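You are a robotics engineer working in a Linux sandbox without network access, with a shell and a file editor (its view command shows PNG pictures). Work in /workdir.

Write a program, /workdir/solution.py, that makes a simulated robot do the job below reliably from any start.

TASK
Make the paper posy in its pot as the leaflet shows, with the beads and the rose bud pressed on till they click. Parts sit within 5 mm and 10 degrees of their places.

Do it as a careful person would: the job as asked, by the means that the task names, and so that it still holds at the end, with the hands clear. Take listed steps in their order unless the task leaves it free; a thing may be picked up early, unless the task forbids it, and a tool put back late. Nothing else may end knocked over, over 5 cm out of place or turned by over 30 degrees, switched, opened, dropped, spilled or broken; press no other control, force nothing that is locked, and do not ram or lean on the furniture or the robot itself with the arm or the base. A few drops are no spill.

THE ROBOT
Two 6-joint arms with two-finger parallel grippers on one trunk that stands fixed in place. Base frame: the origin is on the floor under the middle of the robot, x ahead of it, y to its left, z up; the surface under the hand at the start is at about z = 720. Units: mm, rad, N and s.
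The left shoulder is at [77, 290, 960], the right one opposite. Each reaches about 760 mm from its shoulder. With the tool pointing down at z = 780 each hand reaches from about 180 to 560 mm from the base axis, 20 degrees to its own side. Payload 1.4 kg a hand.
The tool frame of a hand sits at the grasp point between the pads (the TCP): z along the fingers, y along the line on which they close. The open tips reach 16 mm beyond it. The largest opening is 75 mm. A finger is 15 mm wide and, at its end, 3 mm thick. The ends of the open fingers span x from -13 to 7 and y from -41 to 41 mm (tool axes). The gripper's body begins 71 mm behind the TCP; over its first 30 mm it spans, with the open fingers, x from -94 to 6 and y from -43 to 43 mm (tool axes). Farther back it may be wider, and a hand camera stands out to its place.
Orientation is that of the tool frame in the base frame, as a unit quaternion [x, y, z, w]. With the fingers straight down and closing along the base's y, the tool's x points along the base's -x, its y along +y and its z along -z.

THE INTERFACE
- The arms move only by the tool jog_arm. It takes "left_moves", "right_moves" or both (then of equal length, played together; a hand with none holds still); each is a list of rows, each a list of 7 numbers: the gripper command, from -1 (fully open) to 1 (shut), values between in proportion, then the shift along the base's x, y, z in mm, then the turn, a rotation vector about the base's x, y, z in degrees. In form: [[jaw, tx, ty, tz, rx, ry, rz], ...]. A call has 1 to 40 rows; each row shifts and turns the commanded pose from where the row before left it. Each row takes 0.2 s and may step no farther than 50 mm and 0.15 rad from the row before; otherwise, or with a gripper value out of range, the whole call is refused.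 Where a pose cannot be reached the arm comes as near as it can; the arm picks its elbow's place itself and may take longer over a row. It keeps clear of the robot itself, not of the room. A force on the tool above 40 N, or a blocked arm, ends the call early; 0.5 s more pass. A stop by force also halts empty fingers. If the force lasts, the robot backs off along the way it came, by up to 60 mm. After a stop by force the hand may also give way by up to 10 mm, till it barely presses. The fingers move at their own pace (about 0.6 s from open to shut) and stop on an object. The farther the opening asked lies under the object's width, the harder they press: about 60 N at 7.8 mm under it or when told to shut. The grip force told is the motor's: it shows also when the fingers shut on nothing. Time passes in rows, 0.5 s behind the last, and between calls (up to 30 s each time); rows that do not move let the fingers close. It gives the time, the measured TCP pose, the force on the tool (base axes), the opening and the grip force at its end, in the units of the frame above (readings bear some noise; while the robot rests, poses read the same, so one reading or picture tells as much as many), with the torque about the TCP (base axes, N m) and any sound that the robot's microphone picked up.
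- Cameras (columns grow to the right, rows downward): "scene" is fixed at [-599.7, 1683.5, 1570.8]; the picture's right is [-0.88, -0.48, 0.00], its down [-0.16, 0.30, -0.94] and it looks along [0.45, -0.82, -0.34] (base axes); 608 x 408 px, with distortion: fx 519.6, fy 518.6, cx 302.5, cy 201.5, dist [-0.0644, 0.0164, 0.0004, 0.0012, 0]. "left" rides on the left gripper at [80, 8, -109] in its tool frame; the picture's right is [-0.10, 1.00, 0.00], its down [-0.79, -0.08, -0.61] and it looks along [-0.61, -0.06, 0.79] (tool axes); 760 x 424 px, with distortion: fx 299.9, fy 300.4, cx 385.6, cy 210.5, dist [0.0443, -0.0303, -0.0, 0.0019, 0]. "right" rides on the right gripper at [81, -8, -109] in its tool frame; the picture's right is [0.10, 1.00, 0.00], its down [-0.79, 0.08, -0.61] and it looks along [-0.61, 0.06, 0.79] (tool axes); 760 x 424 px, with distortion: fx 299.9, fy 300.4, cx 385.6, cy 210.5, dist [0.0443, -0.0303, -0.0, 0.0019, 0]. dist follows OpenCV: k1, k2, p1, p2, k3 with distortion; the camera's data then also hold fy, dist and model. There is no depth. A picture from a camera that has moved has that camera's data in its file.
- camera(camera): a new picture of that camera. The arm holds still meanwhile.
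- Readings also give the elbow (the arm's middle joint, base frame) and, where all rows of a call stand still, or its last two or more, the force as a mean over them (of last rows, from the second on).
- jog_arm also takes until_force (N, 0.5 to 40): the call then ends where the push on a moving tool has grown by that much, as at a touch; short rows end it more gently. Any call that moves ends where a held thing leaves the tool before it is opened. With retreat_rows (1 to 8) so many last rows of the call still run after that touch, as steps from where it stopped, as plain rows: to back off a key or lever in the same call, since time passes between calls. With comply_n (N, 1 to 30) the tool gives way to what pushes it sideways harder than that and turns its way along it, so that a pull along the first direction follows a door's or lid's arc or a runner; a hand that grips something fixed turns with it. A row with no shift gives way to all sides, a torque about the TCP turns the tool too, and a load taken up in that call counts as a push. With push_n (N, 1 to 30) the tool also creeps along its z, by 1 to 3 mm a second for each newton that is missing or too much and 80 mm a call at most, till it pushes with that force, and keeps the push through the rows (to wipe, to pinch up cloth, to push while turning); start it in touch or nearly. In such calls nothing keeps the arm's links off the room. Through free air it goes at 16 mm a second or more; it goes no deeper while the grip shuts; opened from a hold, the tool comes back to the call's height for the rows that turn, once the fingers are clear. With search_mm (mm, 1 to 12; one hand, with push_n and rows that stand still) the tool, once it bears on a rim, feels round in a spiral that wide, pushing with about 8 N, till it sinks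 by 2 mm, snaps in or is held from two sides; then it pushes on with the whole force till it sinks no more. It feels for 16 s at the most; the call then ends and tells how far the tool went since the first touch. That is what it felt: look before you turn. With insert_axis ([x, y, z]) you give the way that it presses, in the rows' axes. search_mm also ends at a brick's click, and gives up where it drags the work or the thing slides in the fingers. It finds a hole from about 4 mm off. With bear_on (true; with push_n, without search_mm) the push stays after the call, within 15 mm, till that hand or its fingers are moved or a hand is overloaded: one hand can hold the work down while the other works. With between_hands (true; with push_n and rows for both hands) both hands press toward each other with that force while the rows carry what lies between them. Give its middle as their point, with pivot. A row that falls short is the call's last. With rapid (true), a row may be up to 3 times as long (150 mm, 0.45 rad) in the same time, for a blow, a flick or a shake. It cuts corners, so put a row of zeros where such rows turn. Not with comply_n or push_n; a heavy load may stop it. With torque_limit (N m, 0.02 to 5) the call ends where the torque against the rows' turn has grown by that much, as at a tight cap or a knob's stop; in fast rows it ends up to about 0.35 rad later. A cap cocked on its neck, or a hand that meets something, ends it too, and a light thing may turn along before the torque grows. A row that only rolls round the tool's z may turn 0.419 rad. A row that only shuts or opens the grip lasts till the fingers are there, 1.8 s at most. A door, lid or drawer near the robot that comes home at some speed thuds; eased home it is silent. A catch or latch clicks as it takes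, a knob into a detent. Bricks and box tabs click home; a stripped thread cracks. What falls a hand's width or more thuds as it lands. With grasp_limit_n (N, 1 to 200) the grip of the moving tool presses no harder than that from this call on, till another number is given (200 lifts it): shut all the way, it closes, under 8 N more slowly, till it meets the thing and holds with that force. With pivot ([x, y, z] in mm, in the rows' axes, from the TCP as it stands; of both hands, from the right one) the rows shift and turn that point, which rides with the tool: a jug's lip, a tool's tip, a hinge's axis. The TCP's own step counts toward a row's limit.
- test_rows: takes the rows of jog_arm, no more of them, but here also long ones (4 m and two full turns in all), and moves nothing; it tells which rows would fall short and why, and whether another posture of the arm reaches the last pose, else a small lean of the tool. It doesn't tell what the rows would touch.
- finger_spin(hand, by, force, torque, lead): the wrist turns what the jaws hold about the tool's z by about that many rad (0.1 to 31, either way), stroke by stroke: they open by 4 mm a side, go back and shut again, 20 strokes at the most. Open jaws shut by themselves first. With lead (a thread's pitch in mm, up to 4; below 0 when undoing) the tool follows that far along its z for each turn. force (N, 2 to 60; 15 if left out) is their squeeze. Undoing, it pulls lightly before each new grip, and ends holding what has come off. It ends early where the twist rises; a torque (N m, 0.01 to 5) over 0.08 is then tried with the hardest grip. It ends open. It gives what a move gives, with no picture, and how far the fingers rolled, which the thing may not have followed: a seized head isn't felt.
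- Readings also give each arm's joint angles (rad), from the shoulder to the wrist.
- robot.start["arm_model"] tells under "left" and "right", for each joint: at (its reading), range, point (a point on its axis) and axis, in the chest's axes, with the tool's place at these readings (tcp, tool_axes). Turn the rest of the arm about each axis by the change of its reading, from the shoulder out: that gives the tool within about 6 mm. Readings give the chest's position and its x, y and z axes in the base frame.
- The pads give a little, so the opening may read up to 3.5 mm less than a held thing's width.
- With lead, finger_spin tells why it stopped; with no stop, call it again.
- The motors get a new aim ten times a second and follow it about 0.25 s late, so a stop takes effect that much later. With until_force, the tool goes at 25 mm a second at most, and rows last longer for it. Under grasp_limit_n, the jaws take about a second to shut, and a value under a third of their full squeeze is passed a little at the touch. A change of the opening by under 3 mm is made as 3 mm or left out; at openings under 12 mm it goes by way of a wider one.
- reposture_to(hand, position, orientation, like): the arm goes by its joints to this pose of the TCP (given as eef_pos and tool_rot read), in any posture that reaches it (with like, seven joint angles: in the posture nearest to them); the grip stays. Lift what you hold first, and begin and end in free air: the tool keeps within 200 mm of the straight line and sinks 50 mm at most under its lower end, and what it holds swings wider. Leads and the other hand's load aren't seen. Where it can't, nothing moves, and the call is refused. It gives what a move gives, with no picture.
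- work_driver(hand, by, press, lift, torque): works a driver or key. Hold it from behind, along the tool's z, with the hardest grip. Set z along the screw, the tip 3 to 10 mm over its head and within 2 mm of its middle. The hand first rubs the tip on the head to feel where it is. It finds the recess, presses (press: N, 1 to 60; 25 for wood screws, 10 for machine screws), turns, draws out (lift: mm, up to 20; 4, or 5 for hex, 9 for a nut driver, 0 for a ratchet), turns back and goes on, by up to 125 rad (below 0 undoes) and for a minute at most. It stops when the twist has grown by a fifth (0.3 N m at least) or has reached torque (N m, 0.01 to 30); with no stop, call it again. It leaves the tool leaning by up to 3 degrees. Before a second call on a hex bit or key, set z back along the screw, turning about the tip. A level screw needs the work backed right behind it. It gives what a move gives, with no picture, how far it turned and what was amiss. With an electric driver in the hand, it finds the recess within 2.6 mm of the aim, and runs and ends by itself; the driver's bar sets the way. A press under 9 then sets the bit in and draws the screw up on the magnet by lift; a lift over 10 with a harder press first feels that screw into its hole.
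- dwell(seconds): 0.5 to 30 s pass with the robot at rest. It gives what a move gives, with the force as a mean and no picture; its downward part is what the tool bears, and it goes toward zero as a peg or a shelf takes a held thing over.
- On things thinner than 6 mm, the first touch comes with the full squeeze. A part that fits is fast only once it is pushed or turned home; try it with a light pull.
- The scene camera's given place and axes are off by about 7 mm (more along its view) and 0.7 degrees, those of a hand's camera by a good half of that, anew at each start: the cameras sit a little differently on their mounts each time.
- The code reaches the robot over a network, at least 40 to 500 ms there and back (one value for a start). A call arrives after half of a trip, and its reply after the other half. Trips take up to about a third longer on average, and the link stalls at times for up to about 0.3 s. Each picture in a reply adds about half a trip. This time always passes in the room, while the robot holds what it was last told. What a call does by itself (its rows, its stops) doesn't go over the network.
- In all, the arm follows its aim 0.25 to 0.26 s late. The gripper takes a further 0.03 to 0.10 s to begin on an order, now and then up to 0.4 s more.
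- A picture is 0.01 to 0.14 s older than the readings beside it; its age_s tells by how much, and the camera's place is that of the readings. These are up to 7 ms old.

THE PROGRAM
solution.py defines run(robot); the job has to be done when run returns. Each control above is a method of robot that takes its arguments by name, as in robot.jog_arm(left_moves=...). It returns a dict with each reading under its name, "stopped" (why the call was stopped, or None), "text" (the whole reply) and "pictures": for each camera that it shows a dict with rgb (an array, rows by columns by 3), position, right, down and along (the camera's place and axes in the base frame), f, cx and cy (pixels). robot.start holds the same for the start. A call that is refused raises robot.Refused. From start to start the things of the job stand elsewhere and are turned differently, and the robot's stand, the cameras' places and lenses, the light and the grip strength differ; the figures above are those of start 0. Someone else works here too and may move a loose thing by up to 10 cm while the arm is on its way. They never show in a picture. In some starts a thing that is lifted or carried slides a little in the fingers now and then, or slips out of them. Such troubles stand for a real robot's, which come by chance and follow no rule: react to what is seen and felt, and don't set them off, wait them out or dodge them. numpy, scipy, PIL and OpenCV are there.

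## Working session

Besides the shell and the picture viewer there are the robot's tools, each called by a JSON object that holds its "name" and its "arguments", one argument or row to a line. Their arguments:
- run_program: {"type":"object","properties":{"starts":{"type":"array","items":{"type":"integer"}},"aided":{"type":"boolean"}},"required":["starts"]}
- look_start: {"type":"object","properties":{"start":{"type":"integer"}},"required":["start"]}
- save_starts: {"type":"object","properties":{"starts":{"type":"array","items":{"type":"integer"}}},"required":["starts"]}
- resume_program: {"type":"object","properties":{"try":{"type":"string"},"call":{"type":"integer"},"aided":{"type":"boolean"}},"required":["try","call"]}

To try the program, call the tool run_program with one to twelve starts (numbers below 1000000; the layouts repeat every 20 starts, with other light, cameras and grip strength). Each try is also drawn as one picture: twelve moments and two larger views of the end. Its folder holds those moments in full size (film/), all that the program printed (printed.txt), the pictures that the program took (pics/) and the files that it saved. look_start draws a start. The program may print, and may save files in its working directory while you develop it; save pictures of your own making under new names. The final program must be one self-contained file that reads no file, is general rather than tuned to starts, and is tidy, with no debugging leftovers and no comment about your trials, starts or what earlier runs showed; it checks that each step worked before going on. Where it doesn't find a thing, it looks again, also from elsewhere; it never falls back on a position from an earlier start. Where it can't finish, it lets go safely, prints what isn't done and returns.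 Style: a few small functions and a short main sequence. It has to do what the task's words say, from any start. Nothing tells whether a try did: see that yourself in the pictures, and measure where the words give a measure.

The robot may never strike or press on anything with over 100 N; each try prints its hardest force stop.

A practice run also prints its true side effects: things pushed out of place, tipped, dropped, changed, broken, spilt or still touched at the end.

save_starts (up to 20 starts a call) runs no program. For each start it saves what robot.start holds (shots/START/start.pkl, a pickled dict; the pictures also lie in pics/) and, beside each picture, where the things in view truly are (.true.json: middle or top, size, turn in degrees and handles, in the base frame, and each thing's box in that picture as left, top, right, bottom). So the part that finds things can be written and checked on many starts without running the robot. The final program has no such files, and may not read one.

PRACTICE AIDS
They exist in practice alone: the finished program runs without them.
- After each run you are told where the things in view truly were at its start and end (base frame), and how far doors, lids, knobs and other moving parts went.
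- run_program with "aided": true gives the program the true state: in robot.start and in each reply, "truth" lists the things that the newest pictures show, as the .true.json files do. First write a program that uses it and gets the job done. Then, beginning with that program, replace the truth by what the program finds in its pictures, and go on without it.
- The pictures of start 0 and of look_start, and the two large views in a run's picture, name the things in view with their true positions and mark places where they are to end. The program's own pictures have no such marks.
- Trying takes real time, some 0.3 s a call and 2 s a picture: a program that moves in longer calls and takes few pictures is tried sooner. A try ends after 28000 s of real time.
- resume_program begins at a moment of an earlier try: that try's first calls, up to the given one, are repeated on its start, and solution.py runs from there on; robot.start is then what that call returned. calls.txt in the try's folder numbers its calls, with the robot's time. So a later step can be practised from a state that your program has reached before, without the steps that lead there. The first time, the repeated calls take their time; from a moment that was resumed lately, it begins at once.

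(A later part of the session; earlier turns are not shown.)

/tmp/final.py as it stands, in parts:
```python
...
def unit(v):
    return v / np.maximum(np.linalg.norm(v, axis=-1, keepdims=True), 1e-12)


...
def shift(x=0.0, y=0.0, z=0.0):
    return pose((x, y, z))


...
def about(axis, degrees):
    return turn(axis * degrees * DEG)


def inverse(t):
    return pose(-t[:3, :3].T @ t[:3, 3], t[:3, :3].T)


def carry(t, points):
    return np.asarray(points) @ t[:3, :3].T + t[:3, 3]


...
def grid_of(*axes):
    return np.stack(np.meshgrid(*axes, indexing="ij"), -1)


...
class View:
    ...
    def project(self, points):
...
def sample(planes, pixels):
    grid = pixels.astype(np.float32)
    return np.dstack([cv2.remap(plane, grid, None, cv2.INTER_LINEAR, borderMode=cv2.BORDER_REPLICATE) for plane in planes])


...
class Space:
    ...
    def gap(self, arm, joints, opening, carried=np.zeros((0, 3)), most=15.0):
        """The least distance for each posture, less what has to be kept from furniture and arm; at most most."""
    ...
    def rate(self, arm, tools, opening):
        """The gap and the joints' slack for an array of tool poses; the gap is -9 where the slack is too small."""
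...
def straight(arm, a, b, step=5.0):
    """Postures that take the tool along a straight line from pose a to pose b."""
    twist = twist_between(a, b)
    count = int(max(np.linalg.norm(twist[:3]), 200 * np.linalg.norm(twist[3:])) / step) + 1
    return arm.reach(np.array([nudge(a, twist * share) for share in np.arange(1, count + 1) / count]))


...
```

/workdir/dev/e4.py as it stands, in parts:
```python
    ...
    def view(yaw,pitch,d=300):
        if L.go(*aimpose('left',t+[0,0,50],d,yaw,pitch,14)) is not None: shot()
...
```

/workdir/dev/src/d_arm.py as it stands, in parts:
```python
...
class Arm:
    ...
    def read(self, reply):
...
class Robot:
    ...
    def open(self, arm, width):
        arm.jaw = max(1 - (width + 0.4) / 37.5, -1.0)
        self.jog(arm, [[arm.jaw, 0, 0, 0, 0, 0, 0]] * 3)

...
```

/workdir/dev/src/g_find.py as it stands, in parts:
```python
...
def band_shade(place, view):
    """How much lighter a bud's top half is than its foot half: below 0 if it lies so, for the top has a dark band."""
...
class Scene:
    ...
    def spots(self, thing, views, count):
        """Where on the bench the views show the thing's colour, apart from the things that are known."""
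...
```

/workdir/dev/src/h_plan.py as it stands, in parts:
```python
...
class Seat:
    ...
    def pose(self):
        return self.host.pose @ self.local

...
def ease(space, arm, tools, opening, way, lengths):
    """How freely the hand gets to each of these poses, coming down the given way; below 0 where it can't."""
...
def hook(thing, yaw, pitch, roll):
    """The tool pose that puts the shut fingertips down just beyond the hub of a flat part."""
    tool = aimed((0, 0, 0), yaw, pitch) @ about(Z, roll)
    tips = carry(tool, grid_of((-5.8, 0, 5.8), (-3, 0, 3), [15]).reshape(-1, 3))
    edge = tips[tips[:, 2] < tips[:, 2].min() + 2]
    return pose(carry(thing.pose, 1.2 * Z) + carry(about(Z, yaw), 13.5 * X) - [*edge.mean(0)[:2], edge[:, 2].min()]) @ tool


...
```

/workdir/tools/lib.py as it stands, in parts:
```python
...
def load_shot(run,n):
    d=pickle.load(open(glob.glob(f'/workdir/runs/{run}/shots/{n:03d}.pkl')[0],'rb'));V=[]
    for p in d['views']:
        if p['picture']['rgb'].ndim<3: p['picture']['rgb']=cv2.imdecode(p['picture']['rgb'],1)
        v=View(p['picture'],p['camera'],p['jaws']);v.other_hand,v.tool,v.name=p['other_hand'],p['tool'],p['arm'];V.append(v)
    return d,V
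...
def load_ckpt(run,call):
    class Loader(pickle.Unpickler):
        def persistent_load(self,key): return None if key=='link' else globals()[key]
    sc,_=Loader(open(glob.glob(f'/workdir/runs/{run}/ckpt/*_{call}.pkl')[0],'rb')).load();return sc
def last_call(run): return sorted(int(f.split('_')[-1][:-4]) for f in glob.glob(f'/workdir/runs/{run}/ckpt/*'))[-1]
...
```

{"name": "run_program", "arguments": {
  "starts": [65,32,85,56,40,41,42,43]
}}

```text
start 65: the program ran to its end; ended at 370 s after 155 calls; force stops 0; side effects: none; picture: runs/030_start65/film.png
truly, at the start (base frame, mm): posy pot middle [424.0, -341.0, 763.0], turned -117.0 degrees; paper leaf middle [539.0, -307.0, 782.0], turned 0.0 degrees; paper leaf middle [539.0, -373.0, 782.0], turned 0.0 degrees; paper leaf middle [539.0, -439.0, 782.0], turned 0.0 degrees; short stem middle [540.0, 102.0, 770.0], turned -90.0 degrees; star flower middle [431.0, -130.0, 728.0], turned 113.0 degrees; short stem middle [540.0, 52.0, 770.0], turned -90.0 degrees; star flower middle [500.0, -508.0, 728.0], turned -12.0 degrees; short stem middle [540.0, 2.0, 770.0], turned -90.0 degrees; star flower middle [386.0, -486.0, 728.0], turned -166.0 degrees; long stem middle [540.0, -48.0, 791.0], turned -90.0 degrees; rose calyx middle [748.0, 97.0, 725.0], turned -29.0 degrees; large petal cup middle [408.0, 107.0, 733.0], turned 146.0 degrees; middle petal cup middle [558.0, -150.0, 733.0], turned -176.0 degrees; small petal cup middle [670.0, -490.0, 732.0], turned 156.0 degrees; yellow bead middle [477.0, 113.0, 727.0], turned -97.0 degrees
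truly, at the end (base frame, mm): posy pot middle [396.0, -111.0, 763.0], turned -120.0 degrees; paper leaf middle [539.0, -307.0, 782.0], turned 0.0 degrees; paper leaf middle [539.0, -373.0, 782.0], turned 0.0 degrees; paper leaf middle [539.0, -439.0, 782.0], turned 0.0 degrees; short stem middle [540.0, 102.0, 770.0], turned -90.0 degrees; star flower middle [465.0, -233.0, 728.0], turned 60.0 degrees; short stem middle [540.0, 52.0, 770.0], turned -90.0 degrees; star flower middle [500.0, -508.0, 728.0], turned -12.0 degrees; short stem middle [540.0, 2.0, 770.0], turned -90.0 degrees; star flower middle [386.0, -486.0, 728.0], turned -166.0 degrees; long stem middle [396.0, -111.0, 848.0], turned 1.0 degrees; rose calyx middle [748.0, 97.0, 725.0], turned -29.0 degrees; large petal cup middle [408.0, 107.0, 733.0], turned 146.0 degrees; middle petal cup middle [558.0, -150.0, 733.0], turned -176.0 degrees; small petal cup middle [670.0, -490.0, 732.0], turned 156.0 degrees; yellow bead middle [477.0, 113.0, 727.0], turned -97.0 degrees
Trouble: there is no way to get at the calyx.
Trouble: there is no way to get at the calyx.
Trouble: there is no way to get at the calyx.
Trouble: there is no way to get at the calyx.
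Trouble: there is no way to get at the calyx.
Trouble: there is no way to get at the calyx.
Trouble: there is no way to get at the calyx.
Trouble: there is no way to get at the calyx.
Trouble: there is no way to get at the calyx.
Trouble: there is no way to get at the calyx.
Trouble: there is no way to get at the calyx.
Trouble: there is no way to get at the calyx.
Not in place: calyx, large cup, middle cup, small cup, bud.

start 32: the program ran to its end; ended at 1644 s after 829 calls; force stops 0; side effects: none; picture: runs/030_start32/film.png
truly, at the start (base frame, mm): posy pot middle [493.0, -44.0, 763.0], turned 104.0 degrees; paper leaf middle [489.0, -207.0, 782.0], turned 0.0 degrees; paper leaf middle [489.0, -273.0, 782.0], turned 0.0 degrees; paper leaf middle [489.0, -339.0, 782.0], turned 0.0 degrees; short stem middle [490.0, 202.0, 770.0], turned -90.0 degrees; star flower middle [410.0, -337.0, 728.0], turned 132.0 degrees; short stem middle [490.0, 152.0, 770.0], turned -90.0 degrees; star flower middle [296.0, -351.0, 728.0], turned -169.0 degrees; short stem middle [490.0, 102.0, 770.0], turned -90.0 degrees; star flower middle [665.0, -361.0, 728.0], turned -7.0 degrees; long stem middle [490.0, 52.0, 791.0], turned -90.0 degrees; rose calyx middle [417.0, 161.0, 725.0], turned 133.0 degrees; large petal cup middle [311.0, 0.0, 733.0], turned -179.0 degrees; middle petal cup middle [384.0, -110.0, 733.0], turned -122.0 degrees; small petal cup middle [525.0, -144.0, 732.0], turned 20.0 degrees; yellow bead middle [562.0, -269.0, 727.0], turned -140.0 degrees
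truly, at the end (base frame, mm): posy pot middle [406.0, -99.0, 763.0], turned -118.0 degrees; paper leaf middle [408.0, -168.0, 821.0], turned 92.0 degrees; paper leaf middle [465.0, -63.0, 821.0], turned 32.0 degrees; paper leaf middle [345.0, -67.0, 821.0], turned -28.0 degrees; short stem middle [405.0, -60.0, 823.0], turned 142.0 degrees; star flower middle [456.0, -126.0, 858.0], turned 98.0 degrees; short stem middle [373.0, -120.0, 823.0], turned 161.0 degrees; star flower middle [358.0, -129.0, 858.0], turned 82.0 degrees; short stem middle [440.0, -118.0, 823.0], turned -117.0 degrees; star flower middle [405.0, -43.0, 858.0], turned -140.0 degrees; long stem middle [406.0, -99.0, 848.0], turned -134.0 degrees; rose calyx middle [408.0, -97.0, 890.0], turned 60.0 degrees; large petal cup middle [406.0, -99.0, 902.0], turned 46.0 degrees; middle petal cup middle [406.0, -100.0, 906.0], turned -136.0 degrees; small petal cup middle [406.0, -100.0, 909.0], turned 16.0 degrees; yellow bead middle [456.0, -126.0, 862.0], turned -124.0 degrees
Trouble: the pot isn't where it should be.
Not in place: leaf, leaf, leaf, stem, stem, stem, star flower, star flower, star flower, bead, bead, bead, stem, calyx, large cup, middle cup, small cup, bud.

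start 85: the program ran to its end; ended at 2024 s after 966 calls; force stops 0; side effects: none; picture: runs/030_start85/film.png
truly, at the start (base frame, mm): posy pot middle [424.0, -341.0, 763.0], turned -117.0 degrees; paper leaf middle [539.0, -307.0, 782.0], turned 0.0 degrees; paper leaf middle [539.0, -373.0, 782.0], turned 0.0 degrees; paper leaf middle [539.0, -439.0, 782.0], turned 0.0 degrees; short stem middle [540.0, 102.0, 770.0], turned -90.0 degrees; star flower middle [431.0, -130.0, 728.0], turned 113.0 degrees; short stem middle [540.0, 52.0, 770.0], turned -90.0 degrees; star flower middle [500.0, -508.0, 728.0], turned -12.0 degrees; short stem middle [540.0, 2.0, 770.0], turned -90.0 degrees; star flower middle [386.0, -486.0, 728.0], turned -166.0 degrees; long stem middle [540.0, -48.0, 791.0], turned -90.0 degrees; rose calyx middle [748.0, 97.0, 725.0], turned -29.0 degrees; large petal cup middle [408.0, 107.0, 733.0], turned 146.0 degrees; middle petal cup middle [558.0, -150.0, 733.0], turned -176.0 degrees; small petal cup middle [670.0, -490.0, 732.0], turned 156.0 degrees; yellow bead middle [477.0, 113.0, 727.0], turned -97.0 degrees
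truly, at the end (base frame, mm): posy pot middle [397.0, -112.0, 763.0], turned 125.0 degrees; paper leaf middle [452.0, -71.0, 821.0], turned -145.0 degrees; paper leaf middle [334.0, -84.0, 821.0], turned 155.0 degrees; paper leaf middle [402.0, -181.0, 821.0], turned -85.0 degrees; short stem middle [365.0, -135.0, 823.0], turned 164.0 degrees; star flower middle [352.0, -145.0, 858.0], turned -37.0 degrees; short stem middle [393.0, -74.0, 823.0], turned 147.0 degrees; star flower middle [448.0, -136.0, 858.0], turned 102.0 degrees; short stem middle [432.0, -128.0, 823.0], turned -102.0 degrees; star flower middle [392.0, -56.0, 858.0], turned -68.0 degrees; long stem middle [397.0, -112.0, 848.0], turned -112.0 degrees; rose calyx middle [397.0, -114.0, 890.0], turned -96.0 degrees; large petal cup middle [397.0, -113.0, 902.0], turned 132.0 degrees; middle petal cup middle [397.0, -113.0, 906.0], turned 44.0 degrees; small petal cup middle [397.0, -113.0, 909.0], turned -131.0 degrees; yellow bead middle [392.0, -55.0, 862.0], turned -170.0 degrees
Trouble: the calyx isn't where it should be.
The posy is finished.

start 56: the program ran to its end; ended at 1903 s after 947 calls; force stops 0; side effects: none; picture: runs/030_start56/film.png
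truly, at the start (base frame, mm): posy pot middle [528.0, -204.0, 763.0], turned -5.0 degrees; paper leaf middle [539.0, -307.0, 782.0], turned 0.0 degrees; paper leaf middle [539.0, -373.0, 782.0], turned 0.0 degrees; paper leaf middle [539.0, -439.0, 782.0], turned 0.0 degrees; short stem middle [540.0, 102.0, 770.0], turned -90.0 degrees; star flower middle [319.0, -122.0, 728.0], turned -83.0 degrees; short stem middle [540.0, 52.0, 770.0], turned -90.0 degrees; star flower middle [625.0, -443.0, 728.0], turned -60.0 degrees; short stem middle [540.0, 2.0, 770.0], turned -90.0 degrees; star flower middle [483.0, -521.0, 728.0], turned 71.0 degrees; long stem middle [540.0, -48.0, 791.0], turned -90.0 degrees; rose calyx middle [393.0, -93.0, 725.0], turned 5.0 degrees; large petal cup middle [409.0, 7.0, 733.0], turned -97.0 degrees; middle petal cup middle [576.0, 150.0, 733.0], turned 176.0 degrees; small petal cup middle [418.0, -210.0, 732.0], turned -47.0 degrees; yellow bead middle [476.0, -109.0, 727.0], turned 171.0 degrees
truly, at the end (base frame, mm): posy pot middle [396.0, -100.0, 763.0], turned 120.0 degrees; paper leaf middle [456.0, -65.0, 821.0], turned 30.0 degrees; paper leaf middle [397.0, -169.0, 821.0], turned 90.0 degrees; paper leaf middle [336.0, -66.0, 821.0], turned 150.0 degrees; short stem middle [396.0, -61.0, 823.0], turned 149.0 degrees; star flower middle [348.0, -128.0, 858.0], turned -151.0 degrees; short stem middle [363.0, -119.0, 823.0], turned 161.0 degrees; star flower middle [397.0, -44.0, 858.0], turned 31.0 degrees; short stem middle [430.0, -119.0, 823.0], turned -113.0 degrees; star flower middle [445.0, -127.0, 858.0], turned 150.0 degrees; long stem middle [396.0, -98.0, 848.0], turned -126.0 degrees; rose calyx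 middle [394.0, -99.0, 890.0], turned -141.0 degrees; large petal cup middle [396.0, -97.0, 902.0], turned -118.0 degrees; middle petal cup middle [396.0, -96.0, 906.0], turned 3.0 degrees; small petal cup middle [396.0, -97.0, 910.0], turned -100.0 degrees; yellow bead middle [446.0, -128.0, 862.0], turned 82.0 degrees
Trouble: the bud isn't where it should be.
The posy is finished.

start 40: the program ran to its end; ended at 1889 s after 841 calls; force stops 0; side effects: none; picture: runs/030_start40/film.png
truly, at the start (base frame, mm): posy pot middle [518.0, -77.0, 763.0], turned 86.0 degrees; paper leaf middle [489.0, -257.0, 782.0], turned 0.0 degrees; paper leaf middle [489.0, -323.0, 782.0], turned 0.0 degrees; paper leaf middle [489.0, -389.0, 782.0], turned 0.0 degrees; short stem middle [490.0, 152.0, 770.0], turned -90.0 degrees; star flower middle [358.0, -331.0, 728.0], turned 110.0 degrees; short stem middle [490.0, 102.0, 770.0], turned -90.0 degrees; star flower middle [328.0, -483.0, 728.0], turned 117.0 degrees; short stem middle [490.0, 52.0, 770.0], turned -90.0 degrees; star flower middle [477.0, -464.0, 728.0], turned 164.0 degrees; long stem middle [490.0, 2.0, 791.0], turned -90.0 degrees; rose calyx middle [613.0, 180.0, 725.0], turned 120.0 degrees; large petal cup middle [365.0, -86.0, 733.0], turned -58.0 degrees; middle petal cup middle [346.0, 134.0, 733.0], turned -97.0 degrees; small petal cup middle [524.0, -186.0, 732.0], turned 71.0 degrees; yellow bead middle [382.0, -198.0, 727.0], turned 45.0 degrees
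truly, at the end (base frame, mm): posy pot middle [378.0, -62.0, 763.0], turned 7.0 degrees; paper leaf middle [433.0, -21.0, 821.0], turned -143.0 degrees; paper leaf middle [315.0, -34.0, 821.0], turned 157.0 degrees; paper leaf middle [385.0, -130.0, 821.0], turned -83.0 degrees; short stem middle [346.0, -85.0, 823.0], turned -150.0 degrees; star flower middle [372.0, -6.0, 858.0], turned 151.0 degrees; short stem middle [373.0, -23.0, 823.0], turned 64.0 degrees; star flower middle [429.0, -84.0, 858.0], turned -142.0 degrees; short stem middle [413.0, -77.0, 823.0], turned -102.0 degrees; star flower middle [332.0, -95.0, 858.0], turned 114.0 degrees; long stem middle [378.0, -62.0, 848.0], turned -102.0 degrees; rose calyx middle [380.0, -61.0, 890.0], turned 56.0 degrees; large petal cup middle [379.0, -63.0, 902.0], turned 56.0 degrees; middle petal cup middle [379.0, -63.0, 906.0], turned -132.0 degrees; small petal cup middle [379.0, -63.0, 910.0], turned 96.0 degrees; yellow bead middle [331.0, -95.0, 862.0], turned -146.0 degrees
Trouble: the bead isn't where it should be.
The posy is finished.

start 41: the program ran to its end; ended at 1650 s after 852 calls; force stops 0; side effects: none; picture: runs/030_start41/film.png
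truly, at the start (base frame, mm): posy pot middle [503.0, -161.0, 763.0], turned -106.0 degrees; paper leaf middle [489.0, -257.0, 782.0], turned 0.0 degrees; paper leaf middle [489.0, -323.0, 782.0], turned 0.0 degrees; paper leaf middle [489.0, -389.0, 782.0], turned 0.0 degrees; short stem middle [490.0, 152.0, 770.0], turned -90.0 degrees; star flower middle [582.0, -470.0, 728.0], turned 18.0 degrees; short stem middle [490.0, 102.0, 770.0], turned -90.0 degrees; star flower middle [413.0, -474.0, 728.0], turned -55.0 degrees; short stem middle [490.0, 52.0, 770.0], turned -90.0 degrees; star flower middle [322.0, -341.0, 728.0], turned 169.0 degrees; long stem middle [490.0, 2.0, 791.0], turned -90.0 degrees; rose calyx middle [311.0, -73.0, 725.0], turned 13.0 degrees; large petal cup middle [349.0, 65.0, 733.0], turned -153.0 degrees; middle petal cup middle [303.0, 167.0, 733.0], turned -138.0 degrees; small petal cup middle [430.0, -260.0, 732.0], turned 157.0 degrees; yellow bead middle [321.0, -169.0, 727.0], turned 144.0 degrees
truly, at the end (base frame, mm): posy pot middle [386.0, -69.0, 763.0], turned 7.0 degrees; paper leaf middle [394.0, -138.0, 821.0], turned 97.0 degrees; paper leaf middle [441.0, -28.0, 821.0], turned 37.0 degrees; paper leaf middle [323.0, -41.0, 821.0], turned -23.0 degrees; short stem middle [382.0, -31.0, 823.0], turned -1.0 degrees; star flower middle [380.0, -13.0, 858.0], turned 96.0 degrees; short stem middle [355.0, -93.0, 823.0], turned 161.0 degrees; star flower middle [438.0, -91.0, 858.0], turned 45.0 degrees; short stem middle [422.0, -85.0, 823.0], turned -100.0 degrees; star flower middle [341.0, -104.0, 858.0], turned 36.0 degrees; long stem middle [387.0, -69.0, 848.0], turned -128.0 degrees; rose calyx middle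 [386.0, -67.0, 890.0], turned 150.0 degrees; large petal cup middle [388.0, -69.0, 902.0], turned 172.0 degrees; middle petal cup middle [389.0, -69.0, 906.0], turned -173.0 degrees; small petal cup middle [389.0, -69.0, 909.0], turned -170.0 degrees; yellow bead middle [341.0, -104.0, 862.0], turned -164.0 degrees
Trouble: the large cup isn't where it should be.
The posy is finished.

start 42: the program ran to its end; ended at 3946 s after 2220 calls; force stops 0; side effects: none; picture: runs/030_start42/film.png
truly, at the start (base frame, mm): posy pot middle [536.0, -174.0, 763.0], turned -11.0 degrees; paper leaf middle [539.0, -307.0, 782.0], turned 0.0 degrees; paper leaf middle [539.0, -373.0, 782.0], turned 0.0 degrees; paper leaf middle [539.0, -439.0, 782.0], turned 0.0 degrees; short stem middle [540.0, 102.0, 770.0], turned -90.0 degrees; star flower middle [462.0, -312.0, 728.0], turned -75.0 degrees; short stem middle [540.0, 52.0, 770.0], turned -90.0 degrees; star flower middle [447.0, -460.0, 728.0], turned 17.0 degrees; short stem middle [540.0, 2.0, 770.0], turned -90.0 degrees; star flower middle [437.0, -229.0, 728.0], turned 84.0 degrees; long stem middle [540.0, -48.0, 791.0], turned -90.0 degrees; rose calyx middle [436.0, 63.0, 725.0], turned -42.0 degrees; large petal cup middle [385.0, -28.0, 733.0], turned -21.0 degrees; middle petal cup middle [725.0, 94.0, 733.0], turned -23.0 degrees; small petal cup middle [691.0, -455.0, 732.0], turned 96.0 degrees; yellow bead middle [366.0, -279.0, 727.0], turned -147.0 degrees
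truly, at the end (base frame, mm): posy pot middle [396.0, -94.0, 763.0], turned -117.0 degrees; paper leaf middle [456.0, -58.0, 821.0], turned -147.0 degrees; paper leaf middle [334.0, -64.0, 821.0], turned 153.0 degrees; paper leaf middle [400.0, -162.0, 821.0], turned -87.0 degrees; short stem middle [364.0, -115.0, 823.0], turned -173.0 degrees; star flower middle [393.0, -37.0, 858.0], turned -133.0 degrees; short stem middle [394.0, -55.0, 823.0], turned 135.0 degrees; star flower middle [446.0, -120.0, 858.0], turned 92.0 degrees; short stem middle [431.0, -112.0, 823.0], turned -122.0 degrees; star flower middle [350.0, -125.0, 858.0], turned -87.0 degrees; long stem middle [396.0, -94.0, 848.0], turned -110.0 degrees; large petal cup middle [396.0, -93.0, 902.0], turned -58.0 degrees; middle petal cup middle [397.0, -94.0, 906.0], turned -71.0 degrees; small petal cup middle [397.0, -94.0, 909.0], turned 73.0 degrees; yellow bead middle [349.0, -125.0, 862.0], turned -49.0 degrees; yellow bead middle [447.0, -120.0, 862.0], turned 105.0 degrees
Trouble: the bud doesn't go in.
Trouble: the bud doesn't go in.
Trouble: the bud doesn't go in.
Trouble: the bud doesn't go in.
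Trouble: the bud has turned in the fingers.
Trouble: the bud doesn't go in.
Trouble: the bud doesn't go in.
Trouble: the bud doesn't go in.
Trouble: the bud doesn't go in.
Trouble: the bud doesn't go in.
Trouble: the bud doesn't go in.
Not in place: bud.

start 43: the program ran to its end; ended at 1726 s after 889 calls; force stops 0; side effects: none; picture: runs/030_start43/film.png
truly, at the start (base frame, mm): posy pot middle [503.0, -136.0, 763.0], turned -101.0 degrees; paper leaf middle [489.0, -307.0, 782.0], turned 0.0 degrees; paper leaf middle [489.0, -373.0, 782.0], turned 0.0 degrees; paper leaf middle [489.0, -439.0, 782.0], turned 0.0 degrees; short stem middle [490.0, 102.0, 770.0], turned -90.0 degrees; star flower middle [461.0, -523.0, 728.0], turned -81.0 degrees; short stem middle [490.0, 52.0, 770.0], turned -90.0 degrees; star flower middle [319.0, -465.0, 728.0], turned -162.0 degrees; short stem middle [490.0, 2.0, 770.0], turned -90.0 degrees; star flower middle [331.0, -340.0, 728.0], turned 175.0 degrees; long stem middle [490.0, -48.0, 791.0], turned -90.0 degrees; rose calyx middle [409.0, 77.0, 725.0], turned -33.0 degrees; large petal cup middle [425.0, -28.0, 733.0], turned 82.0 degrees; middle petal cup middle [539.0, 13.0, 733.0], turned -175.0 degrees; small petal cup middle [307.0, -115.0, 732.0], turned -109.0 degrees; yellow bead middle [362.0, -226.0, 727.0], turned 0.0 degrees
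truly, at the end (base frame, mm): posy pot middle [387.0, -99.0, 763.0], turned 2.0 degrees; paper leaf middle [392.0, -168.0, 821.0], turned 92.0 degrees; paper leaf middle [446.0, -63.0, 821.0], turned 32.0 degrees; paper leaf middle [327.0, -66.0, 821.0], turned 152.0 degrees; short stem middle [387.0, -60.0, 823.0], turned -3.0 degrees; star flower middle [340.0, -129.0, 858.0], turned 151.0 degrees; short stem middle [354.0, -119.0, 823.0], turned -177.0 degrees; star flower middle [387.0, -43.0, 858.0], turned -23.0 degrees; short stem middle [422.0, -117.0, 823.0], turned -118.0 degrees; star flower middle [437.0, -125.0, 858.0], turned 96.0 degrees; long stem middle [387.0, -97.0, 848.0], turned -103.0 degrees; rose calyx middle [386.0, -94.0, 890.0], turned 113.0 degrees; large petal cup middle [387.0, -96.0, 902.0], turned 28.0 degrees; middle petal cup middle [387.0, -96.0, 906.0], turned 149.0 degrees; small petal cup middle [387.0, -95.0, 909.0], turned -53.0 degrees; yellow bead middle [339.0, -129.0, 862.0], turned -5.0 degrees
Trouble: the pot isn't where it should be.
The posy is finished.
```

```bash
cd /workdir; tail -22 runs/030_start32/log.txt | cut -c1-200; echo; grep -E "=====|TROUBLE|dragged|calyx \[" runs/030_start85/log.txt | grep -i -E "calyx|drag" | cut -c1-170; echo; grep -n -i "bud" runs/030_start42/log.txt | head -20 | cut -c1-170
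```

```text
1634 posy [404.88 -88.06 716.93] 0.08
1634 Traceback (most recent call last):
  File "solution.py", line 2486, in run
    make_posy(scene)
    ~~~~~~~~~^^^^^^^
  File "solution.py", line 2474, in make_posy
    do_step(scene, things, seats)
    ~~~~~~~^^^^^^^^^^^^^^^^^^^^^^
  File "solution.py", line 2334, in do_step
    persist(scene, thing, functools.partial(seat_part, scene, thing, seat))
    ~~~~~~~^^^^^^^^^^^^^^^^^^^^^^^^^^^^^^^^^^^^^^^^^^^^^^^^^^^^^^^^^^^^^^^^
  File "solution.py", line 2250, in persist
    find_lost(scene, [thing])
    ~~~~~~~~~^^^^^^^^^^^^^^^^
  File "solution.py", line 2244, in find_lost
    seek(scene, thing)
    ~~~~^^^^^^^^^^^^^^
  File "solution.py", line 1729, in seek
    raise Trouble(f"the {thing.name} isn't to be found")
<run_path>.Trouble: the pot isn't to be found

1644 real time 1750.92 cpu 194.26 MB 468

 102 calyx [739. 103.] 0.51
1350 ===== drag calyx left [-61.82 -20.09   0.  ] [-0.54 -0.06 -0.84] [ 0.83  0.09 -0.54]
[120]1379 TROUBLE the calyx isn't where it should be
1427 calyx [739. 104.] 0.54
[121]1427 ===== drag calyx left [-61.82 -20.09   0.  ] [-0.58 -0.06 -0.81] [ 0.8   0.08 -0.59]
[122]1469 dragged [4.7  4.88 1.13] [ 3.5 -0.6  1.9]
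1507 calyx [688.  90.] 0.55
[123]1507 ===== drag calyx left [-64.64  -6.79   0.  ] [-0.78  0.09 -0.62] [ 0.63  0.07 -0.78]
[124]1537 dragged [6.82 3.32 1.23] [ 3.8 -0.3  2.2]
1567 calyx [636.  90.] 0.38
[125]1567 ===== fit calyx left 14.43 tilt 35.0 drop 2.0

7: 101 bud [ 476. -548.] 0.78
381:1661 ===== move bud right 14.38 [341.77  80.66]
382:1677 seen bud 0.66 [ 0.65 -0.86  0.46  0.   -0.    0.  ] 
383:[161]1679 close bud 0.63 [ 0.08  0.56  0.27  0.   -0.    0.42] 
386:1694 lifted bud 0.62 [-0.53 -0.06  0.69 -0.59  0.52 -0.44] 
387:[163]1704 carried bud 0.64 [-0.07  0.01  0.2   0.22  0.33  0.04] 
389:1713 set down bud 0.59 [ 1.1   2.09 -0.42 -0.01  0.   -1.09] 
390:[165]1713 ===== fit bud left 17.19 tilt 90.0 drop 8.0
391:1735 seen bud 0.67 [-2.31 -1.47  0.53  0.   -0.    0.3 ] 
392:[166]1739 close bud 0.57 [-0.37  0.36  0.72  0.   -0.    0.15] 
395:1752 lifted bud 0.7 [ 1.05 -0.37  1.48 -0.51 -0.84 -0.31] 
457:[181]1974 TROUBLE the bud doesn't go in
458:1980 ===== fit bud left 18.72 tilt 88.64 drop 8.0
520:[194]2194 TROUBLE the bud doesn't go in
521:2200 ===== fit bud left 18.72 tilt 88.95 drop 8.0
583:[207]2403 TROUBLE the bud doesn't go in
584:2408 ===== fit bud left 18.72 tilt 88.64 drop 8.0
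646:[220]2600 TROUBLE the bud doesn't go in
647:2606 ===== fit bud left 18.72 tilt 90.14 drop 8.0
699:[232]2782 TROUBLE the bud has turned in the fingers
```

```bash
cd /workdir && export OMP_NUM_THREADS=1 OPENBLAS_NUM_THREADS=1; python tools/final.py | tail -1; grep -n -B9 -A14 "TROUBLE" runs/030_start32/log.txt | tail -26 | cut -c1-170; sed -n 393,412p runs/030_start42/log.txt | cut -c1-190; python tools/show.py 030_start42 162,165,167,168,170,171 35 300 1 4
```

```text
2343 lines; longest 147 ; over 130: [161, 1023, 1204, 1301, 1344, 1540, 2066]
349-1504   advanced [-0.97  0.83 -4.23] [4.5 3.  1.2]
350-1504 fed [0.51 0.4  0.47 0.26 0.45 0.39] [-1.23 -0.22 -4.65] lean 1.07 pot [388.36 -94.26 717.75] side [-2.48  0.45 -1.47] in hand [ 0.55  0.45 -0.7  -0.93 -0.03  1.0
351-[146]1512 down [0.12 0.78 9.54] [-0.4  0.2  0.4]
352-1513 let go 32.2
353-1516 released [0.51 0.44 0.56 0.26 0.46 0.34] [ -0.88   0.28 -15.88] lean 1.87 pot [387.08 -94.02 717.12] side [-0.63 -0.63 -1.22] in hand 
354-[147]1519 ##### checkpoint call 792 real 1663 cpu 170
355-1519 ===== move bud left 13.71 [359.65  80.05]
356-1544 seen bud 0.74 [-1.88 -0.59  1.21 -0.02  0.   -0.9 ] 
357-[148]1544 neighbour pot [47] 0.0
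358:1544 TROUBLE the pot isn't where it should be
359-1551   HEARD None ["left hand out of reach, approached as far as the arm can: row 1 (row 1: the arm would meet the robot's body; short by 12.0 mm and 0.0 rad)"]
360-1574 posy [ 408.52 -118.33  716.35] 0.08
361-1583 posy [404.88 -88.06 716.93] 0.08
362-1601 posy [404.88 -88.06 716.93] 0.08
363-1618 posy [404.88 -88.06 716.93] 0.08
364-1634 posy [404.88 -88.06 716.93] 0.08
365-1634 Traceback (most recent call last):
366-  File "solution.py", line 2486, in run
367-    make_posy(scene)
368-    ~~~~~~~~~^^^^^^^
369-  File "solution.py", line 2474, in make_posy
370-    do_step(scene, things, seats)
371-    ~~~~~~~^^^^^^^^^^^^^^^^^^^^^^
372-  File "solution.py", line 2334, in do_step
[167]1750 gripped 1.01 15.6 [ 0.65 -0.82  2.65]
1752 lifted 15.6
1752 lifted bud 0.7 [ 1.05 -0.37  1.48 -0.51 -0.84 -0.31] 
[168]1780 above [0.   0.58 0.51 0.36 0.39 0.6  0.53] [-0.67 -0.5  18.26] lean 0.4 pot [381.82 -98.18 721.09] side [1.56 0.49 0.44] in hand [ 0.04  0.11 -0.12 -0.03 -1.19  0.23]
[169]1784 near [0.   0.62 0.56 0.31 0.25 0.54 0.48] [-0.74 -0.91  3.81] lean 0.58 pot [382.22 -97.93 720.81] side [-0.42  0.17  1.12] in hand [-0.28  0.12 -0.12 -0.01 -1.17  0.14]
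[170]1795   hover 0.77
1797   advanced [ 0.61 -0.9   2.73] [-1.   0.5  1.9]
1798   advanced [ 1.43 -0.46  2.86] [-1.5  0.   2.1]
1803   rubbed [ 1.62 -0.23  2.21] [-1.2  1.   2.8]
1804   advanced [ 1.95 -0.79  2.76] [0.4 0.8 3. ]
1808   rubbed [ 1.46 -0.06  2.23] [-1.5 -0.6  4.2]
1810   advanced [ 1.37 -0.51  2.76] [0.  0.3 2.1]
1812   advanced [ 1.63 -0.32  2.97] [ 0.9 -0.6  1.9]
1812 fed [0.   0.58 0.54 0.28 0.26 0.59 0.48] [0.14 0.2  3.61] lean 1.44 pot [383.39 -98.06 720.44] side [-0.44  0.15  1.81] in hand [-0.51  0.14 -0.2  -0.01 -0.96  0.18]
[171]1816 near [0.   0.65 0.56 0.3  0.23 0.57 0.48] [0.12 0.02 3.47] lean 0.75 pot [383.47 -97.96 720.46] side [-0.22  0.17  1.38] in hand [-0.34  0.12 -0.06 -0.01 -1.56  0.15]
[172]1827   hover 0.72
1829   advanced [ 1.01 -0.46  3.15] [-0.7  1.5  3. ]
1831   advanced [ 1.31 -0.69  3.17] [-1.   0.1  2.1]
1835   rubbed [ 1.01 -0.4   2.63] [-1.1  0.   3.6]
1837   advanced [ 1.78 -0.19  3.05] [-0.6  1.8  3.3]
```

View /workdir/view/a.png

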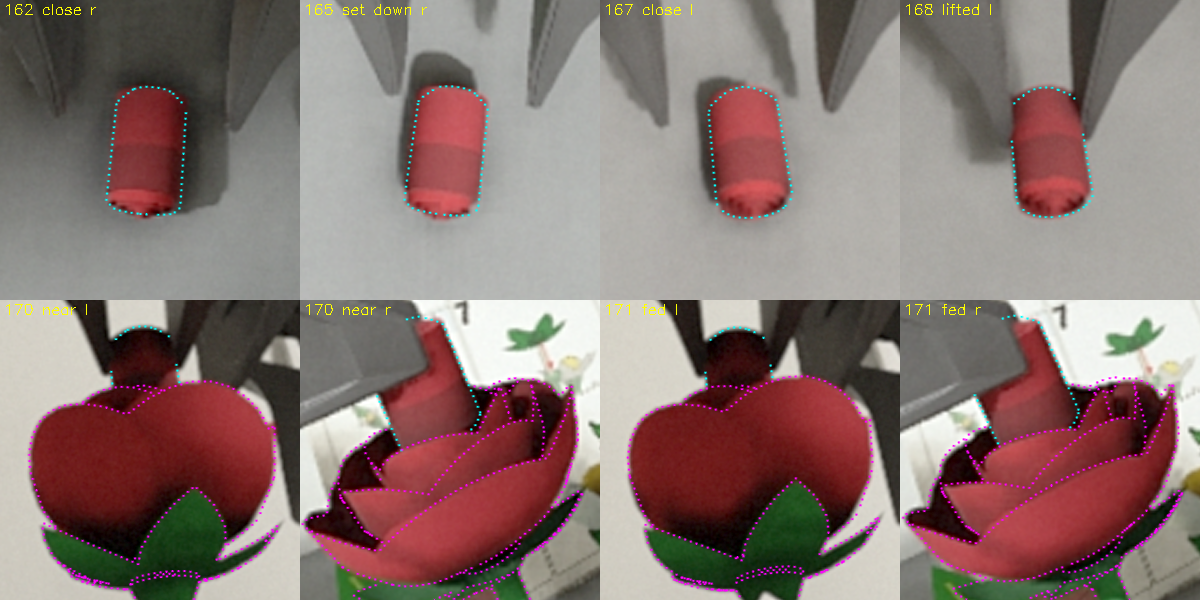

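```bash
cd /workdir && export OMP_NUM_THREADS=1 OPENBLAS_NUM_THREADS=1; cat > /tmp/band.py <<'EOF'
exec(open('/workdir/tools/lib.py').read())
import re
def cues(place,view):
    across=np.cross(Z,carry(inverse(place),view.eye));spots=grid_of([-3,0,3],[5,7,9,11,16,18,20,22])
    points=8*unit(np.cross(across,Z))+spots[...,:1]*unit(across)+spots[...,1:]*Z
    rgb=sample(view.rgb,view.project(carry(place,points)))+1
    sat=np.log(rgb[...,0]/rgb[...,1:].mean(-1))
    return band_shade(place,view),sat[:,4:].mean()-sat[:,:4].mean()
for run in sorted(glob.glob('/workdir/runs/02[789]_*')+glob.glob('/workdir/runs/030_*')):
    L=open(run+'/log.txt').read();out=[]
    for m in list(re.finditer(r'(seen|close) bud [^\n]*\n\[(\d+)\]',L))[:4]:
        d,V=load_shot(run.split('/')[-1],int(m[2]));out.append('%s %.2f %.2f'%(m[1][0],*cues(d['poses'][d['which'][0]],V[0])))
    if out: print(run.split('/')[-1],' | '.join(out))
EOF
timeout 200 python /tmp/band.py & cat > /tmp/hub.py <<'EOF'
exec(open('/workdir/tools/lib.py').read())
sc=load_ckpt('030_start65',last_call('030_start65'));c=thing=sc.calyx;print(c.pose[:3,3],(inverse(sc.leaflet)@c.pose)[:3,3])
space,up=sc.space([c],tight=True),sc.bench[:3,2];arm=sc.robot.left
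angles=np.array(list(itertools.product(range(-60,60,3),range(30,69,3),(0,-60,60,-70,70,-80,80,-90,90,-100,100))));tools=np.array([hook(c,*r) for r in angles])
g,s=space.rate(arm,tools,0);m=ease(space,arm,tools,0,up,(10,25));print((s>0.06).sum(),(g>0.2).sum(),(m>0).sum())
for k in np.argsort(-g)[:8]: print(angles[k],g[k].round(1),s[k].round(2),m[k].round(1))
EOF
timeout 200 python /tmp/hub.py; wait
```

```text
[740.2  102.98 710.8 ] [ 92.28 269.89  52.43]
807 25 25
[  3  57 -60] 4.1 0.28 11.4
[  6  54 -60] 4.1 0.09 9.0
[  3  54 -60] 4.1 0.11 9.3
[  0  54 -60] 4.1 0.12 9.4
[  3  54 -70] 4.0 0.23 10.7
[  3  51 -80] 3.9 0.14 9.7
[  6  54 -70] 3.3 0.21 10.4
[  3  51 -90] 3.2 0.24 10.6
027_start20 s -0.26 -0.15 | c 0.35 -0.77
027_start22 s 0.04 -0.43 | c 0.32 -0.61 | s -0.24 -0.15 | c -0.29 -0.18
027_start24 s -0.24 -0.21 | c -0.37 0.09 | s 0.13 -0.51 | c -0.45 -0.30
027_start29 s -0.26 -0.23 | c -0.71 -0.09
027_start33 s -0.24 -0.15 | c -0.32 -0.20
027_start39 s -0.16 -0.22 | c -0.77 0.10 | s -0.46 -0.05 | c -0.75 -0.19
028_start21 s -0.24 -0.22 | c -0.30 -0.23
028_start23 s -0.60 0.11 | c -0.75 -0.13 | s -0.24 -0.18 | c -0.31 -0.21
028_start26 s -0.29 -0.12 | c 0.29 -0.81
028_start28 s -0.23 -0.15 | c 0.21 -0.49
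028_start30 s -0.28 -0.17 | c -0.33 -0.20
028_start31 s -0.31 -0.13 | c -0.38 -0.15 | s -0.27 -0.16 | c -0.32 -0.22
029_start34 s -0.26 -0.22 | c -0.29 -0.24 | s -0.25 -0.17 | c -0.36 -0.22
029_start35 s -0.22 -0.18 | c -0.58 -0.26
029_start36 s -0.25 -0.21 | c 0.51 -0.61 | s -0.24 -0.14 | c -0.27 -0.18
029_start37 s -0.41 -0.28 | c 0.08 -0.80 | s -0.23 -0.15 | c -0.29 -0.22
029_start38 s -0.22 -0.25 | c -0.69 -0.00
029_start67 s -0.34 -0.14 | c 0.45 -0.46 | s 0.05 -0.50 | c -0.55 -0.31
030_start32 s -0.38 -0.23
030_start40 s -0.25 -0.17 | c 0.44 -0.73
030_start41 s 0.08 0.38 | c -0.02 -0.00
030_start42 s 0.11 0.29 | c 0.04 0.32 | s 0.24 0.15 | c 0.19 0.15
030_start43 s -0.71 0.14 | c -0.76 -0.06 | s -0.24 -0.14 | c -0.32 -0.18
030_start56 s -0.22 -0.20 | c 0.47 -0.45 | s -0.27 -0.16 | c -0.29 -0.17
030_start85 s -0.07 -0.37 | c -0.53 -0.33
```

```bash
cd /workdir && export OMP_NUM_THREADS=1 OPENBLAS_NUM_THREADS=1; grep -E -A1 "(seen|close|lifted) bud" runs/030_start41/log.txt | cut -c1-90; N=$(grep -A1 "seen bud" runs/030_start41/log.txt | grep -o '^\[[0-9]*' | head -1 | tr -d '['); python tools/show.py 030_start41 $N,$((N+1)),$((N+2)) 35 300 1 4; cat >> /tmp/hub.py <<'EOF'
skin=carry(shift(z=6)@c.pose,c.form.skin[::5])
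for k in np.argsort(-m)[:8]:
  o=[]
  for a,l in itertools.product((0,-12,12,-24),(65,40)):
    step=carry(about(Z,angles[k,0]+a),-l*X);path=straight(arm,tools[k],pose(step)@tools[k],10)
    o.append((space.gap(arm,path,0,carry(inverse(tools[k]),skin)).min().round(1).item(),space.gap(arm,path,0).min().round(1).item()))
  print(angles[k],o)
print([(tuple(angles[k].tolist())) for k in np.flatnonzero(m>0)])
EOF
python /tmp/hub.py | tail -9
```

```text
1539 seen bud 0.4 [ 1.03  0.78 -0.06 -0.01 -0.   -0.38] 
[150]1541 close bud 0.0 [-0.02  0.    0.   -0.   -0.   -0.01] HIDDEN
[151]1550 gripped 0.46 16.2 [-1.74 -0.65 -1.04]
--
1553 lifted bud 0.5 [ 0.29 -0.7  -1.92 -3.9   0.21 -0.33] 
[152]1572 above [0.   0.46 0.46 0.37 0.44 0.51 0.64] [-0.12  2.54 20.29] lean 3.37 pot [37
[  3  57 -60] [(-13.7, -13.7), (2.6, 2.6), (-16.1, -16.1), (-2.3, -2.3), (-17.6, -17.6), (3.4, 3.4), (-16.7, -16.7), (-9.0, -9.0)]
[  3  54 -80] [(-13.7, -13.7), (-13.6, -13.6), (-18.7, -18.7), (-15.6, -15.6), (-6.5, -6.5), (-6.1, -6.1), (-28.5, -28.5), (-15.8, -15.8)]
[  6  57 -60] [(-7.2, -7.2), (3.4, 3.4), (-20.8, -20.8), (2.9, 2.9), (-14.9, -14.9), (3.5, 3.5), (-20.6, -20.6), (-1.6, -1.6)]
[  3  54 -70] [(-11.1, -11.1), (-1.0, -1.0), (-23.0, -23.0), (-5.1, -5.1), (-0.5, -0.5), (0.5, 0.5), (-21.7, -21.7), (-7.5, -7.5)]
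[  3  51 -90] [(-8.9, -8.9), (-9.1, -9.1), (-20.9, -20.9), (-17.0, -17.0), (-3.1, -3.1), (-2.8, -2.8), (-26.0, -26.0), (-23.5, -23.5)]
[  6  57 -70] [(-5.7, -5.7), (-5.8, -5.8), (-17.5, -17.5), (-6.3, -6.3), (-8.7, -8.7), (-1.3, -1.3), (-27.4, -27.4), (-10.5, -10.5)]
[  6  54 -70] [(-5.1, -5.1), (-1.8, -1.8), (-17.7, -17.7), (-3.1, -3.1), (0.1, 0.1), (1.9, 1.9), (-25.1, -25.1), (-6.2, -6.2)]
[  3  51 -80] [(-10.3, -10.3), (-10.3, -10.3), (-18.8, -18.8), (-11.2, -11.2), (-4.6, -4.6), (-4.4, -4.4), (-26.8, -26.8), (-12.7, -12.7)]
[(0, 48, -100), (0, 51, -80), (0, 54, -60), (3, 51, -80), (3, 51, -90), (3, 51, -100), (3, 54, -60), (3, 54, -70), (3, 54, -80), (3, 54, -90), (3, 57, -60), (3, 57, -70), (3, 57, -80), (3, 60, -60), (6, 51, -80), (6, 54, -60), (6, 54, -70), (6, 54, -80), (6, 57, -60), (6, 57, -70), (6, 57, -80), (6, 57, -90), (6, 60, -60), (6, 60, -70), (6, 60, -80)]
```

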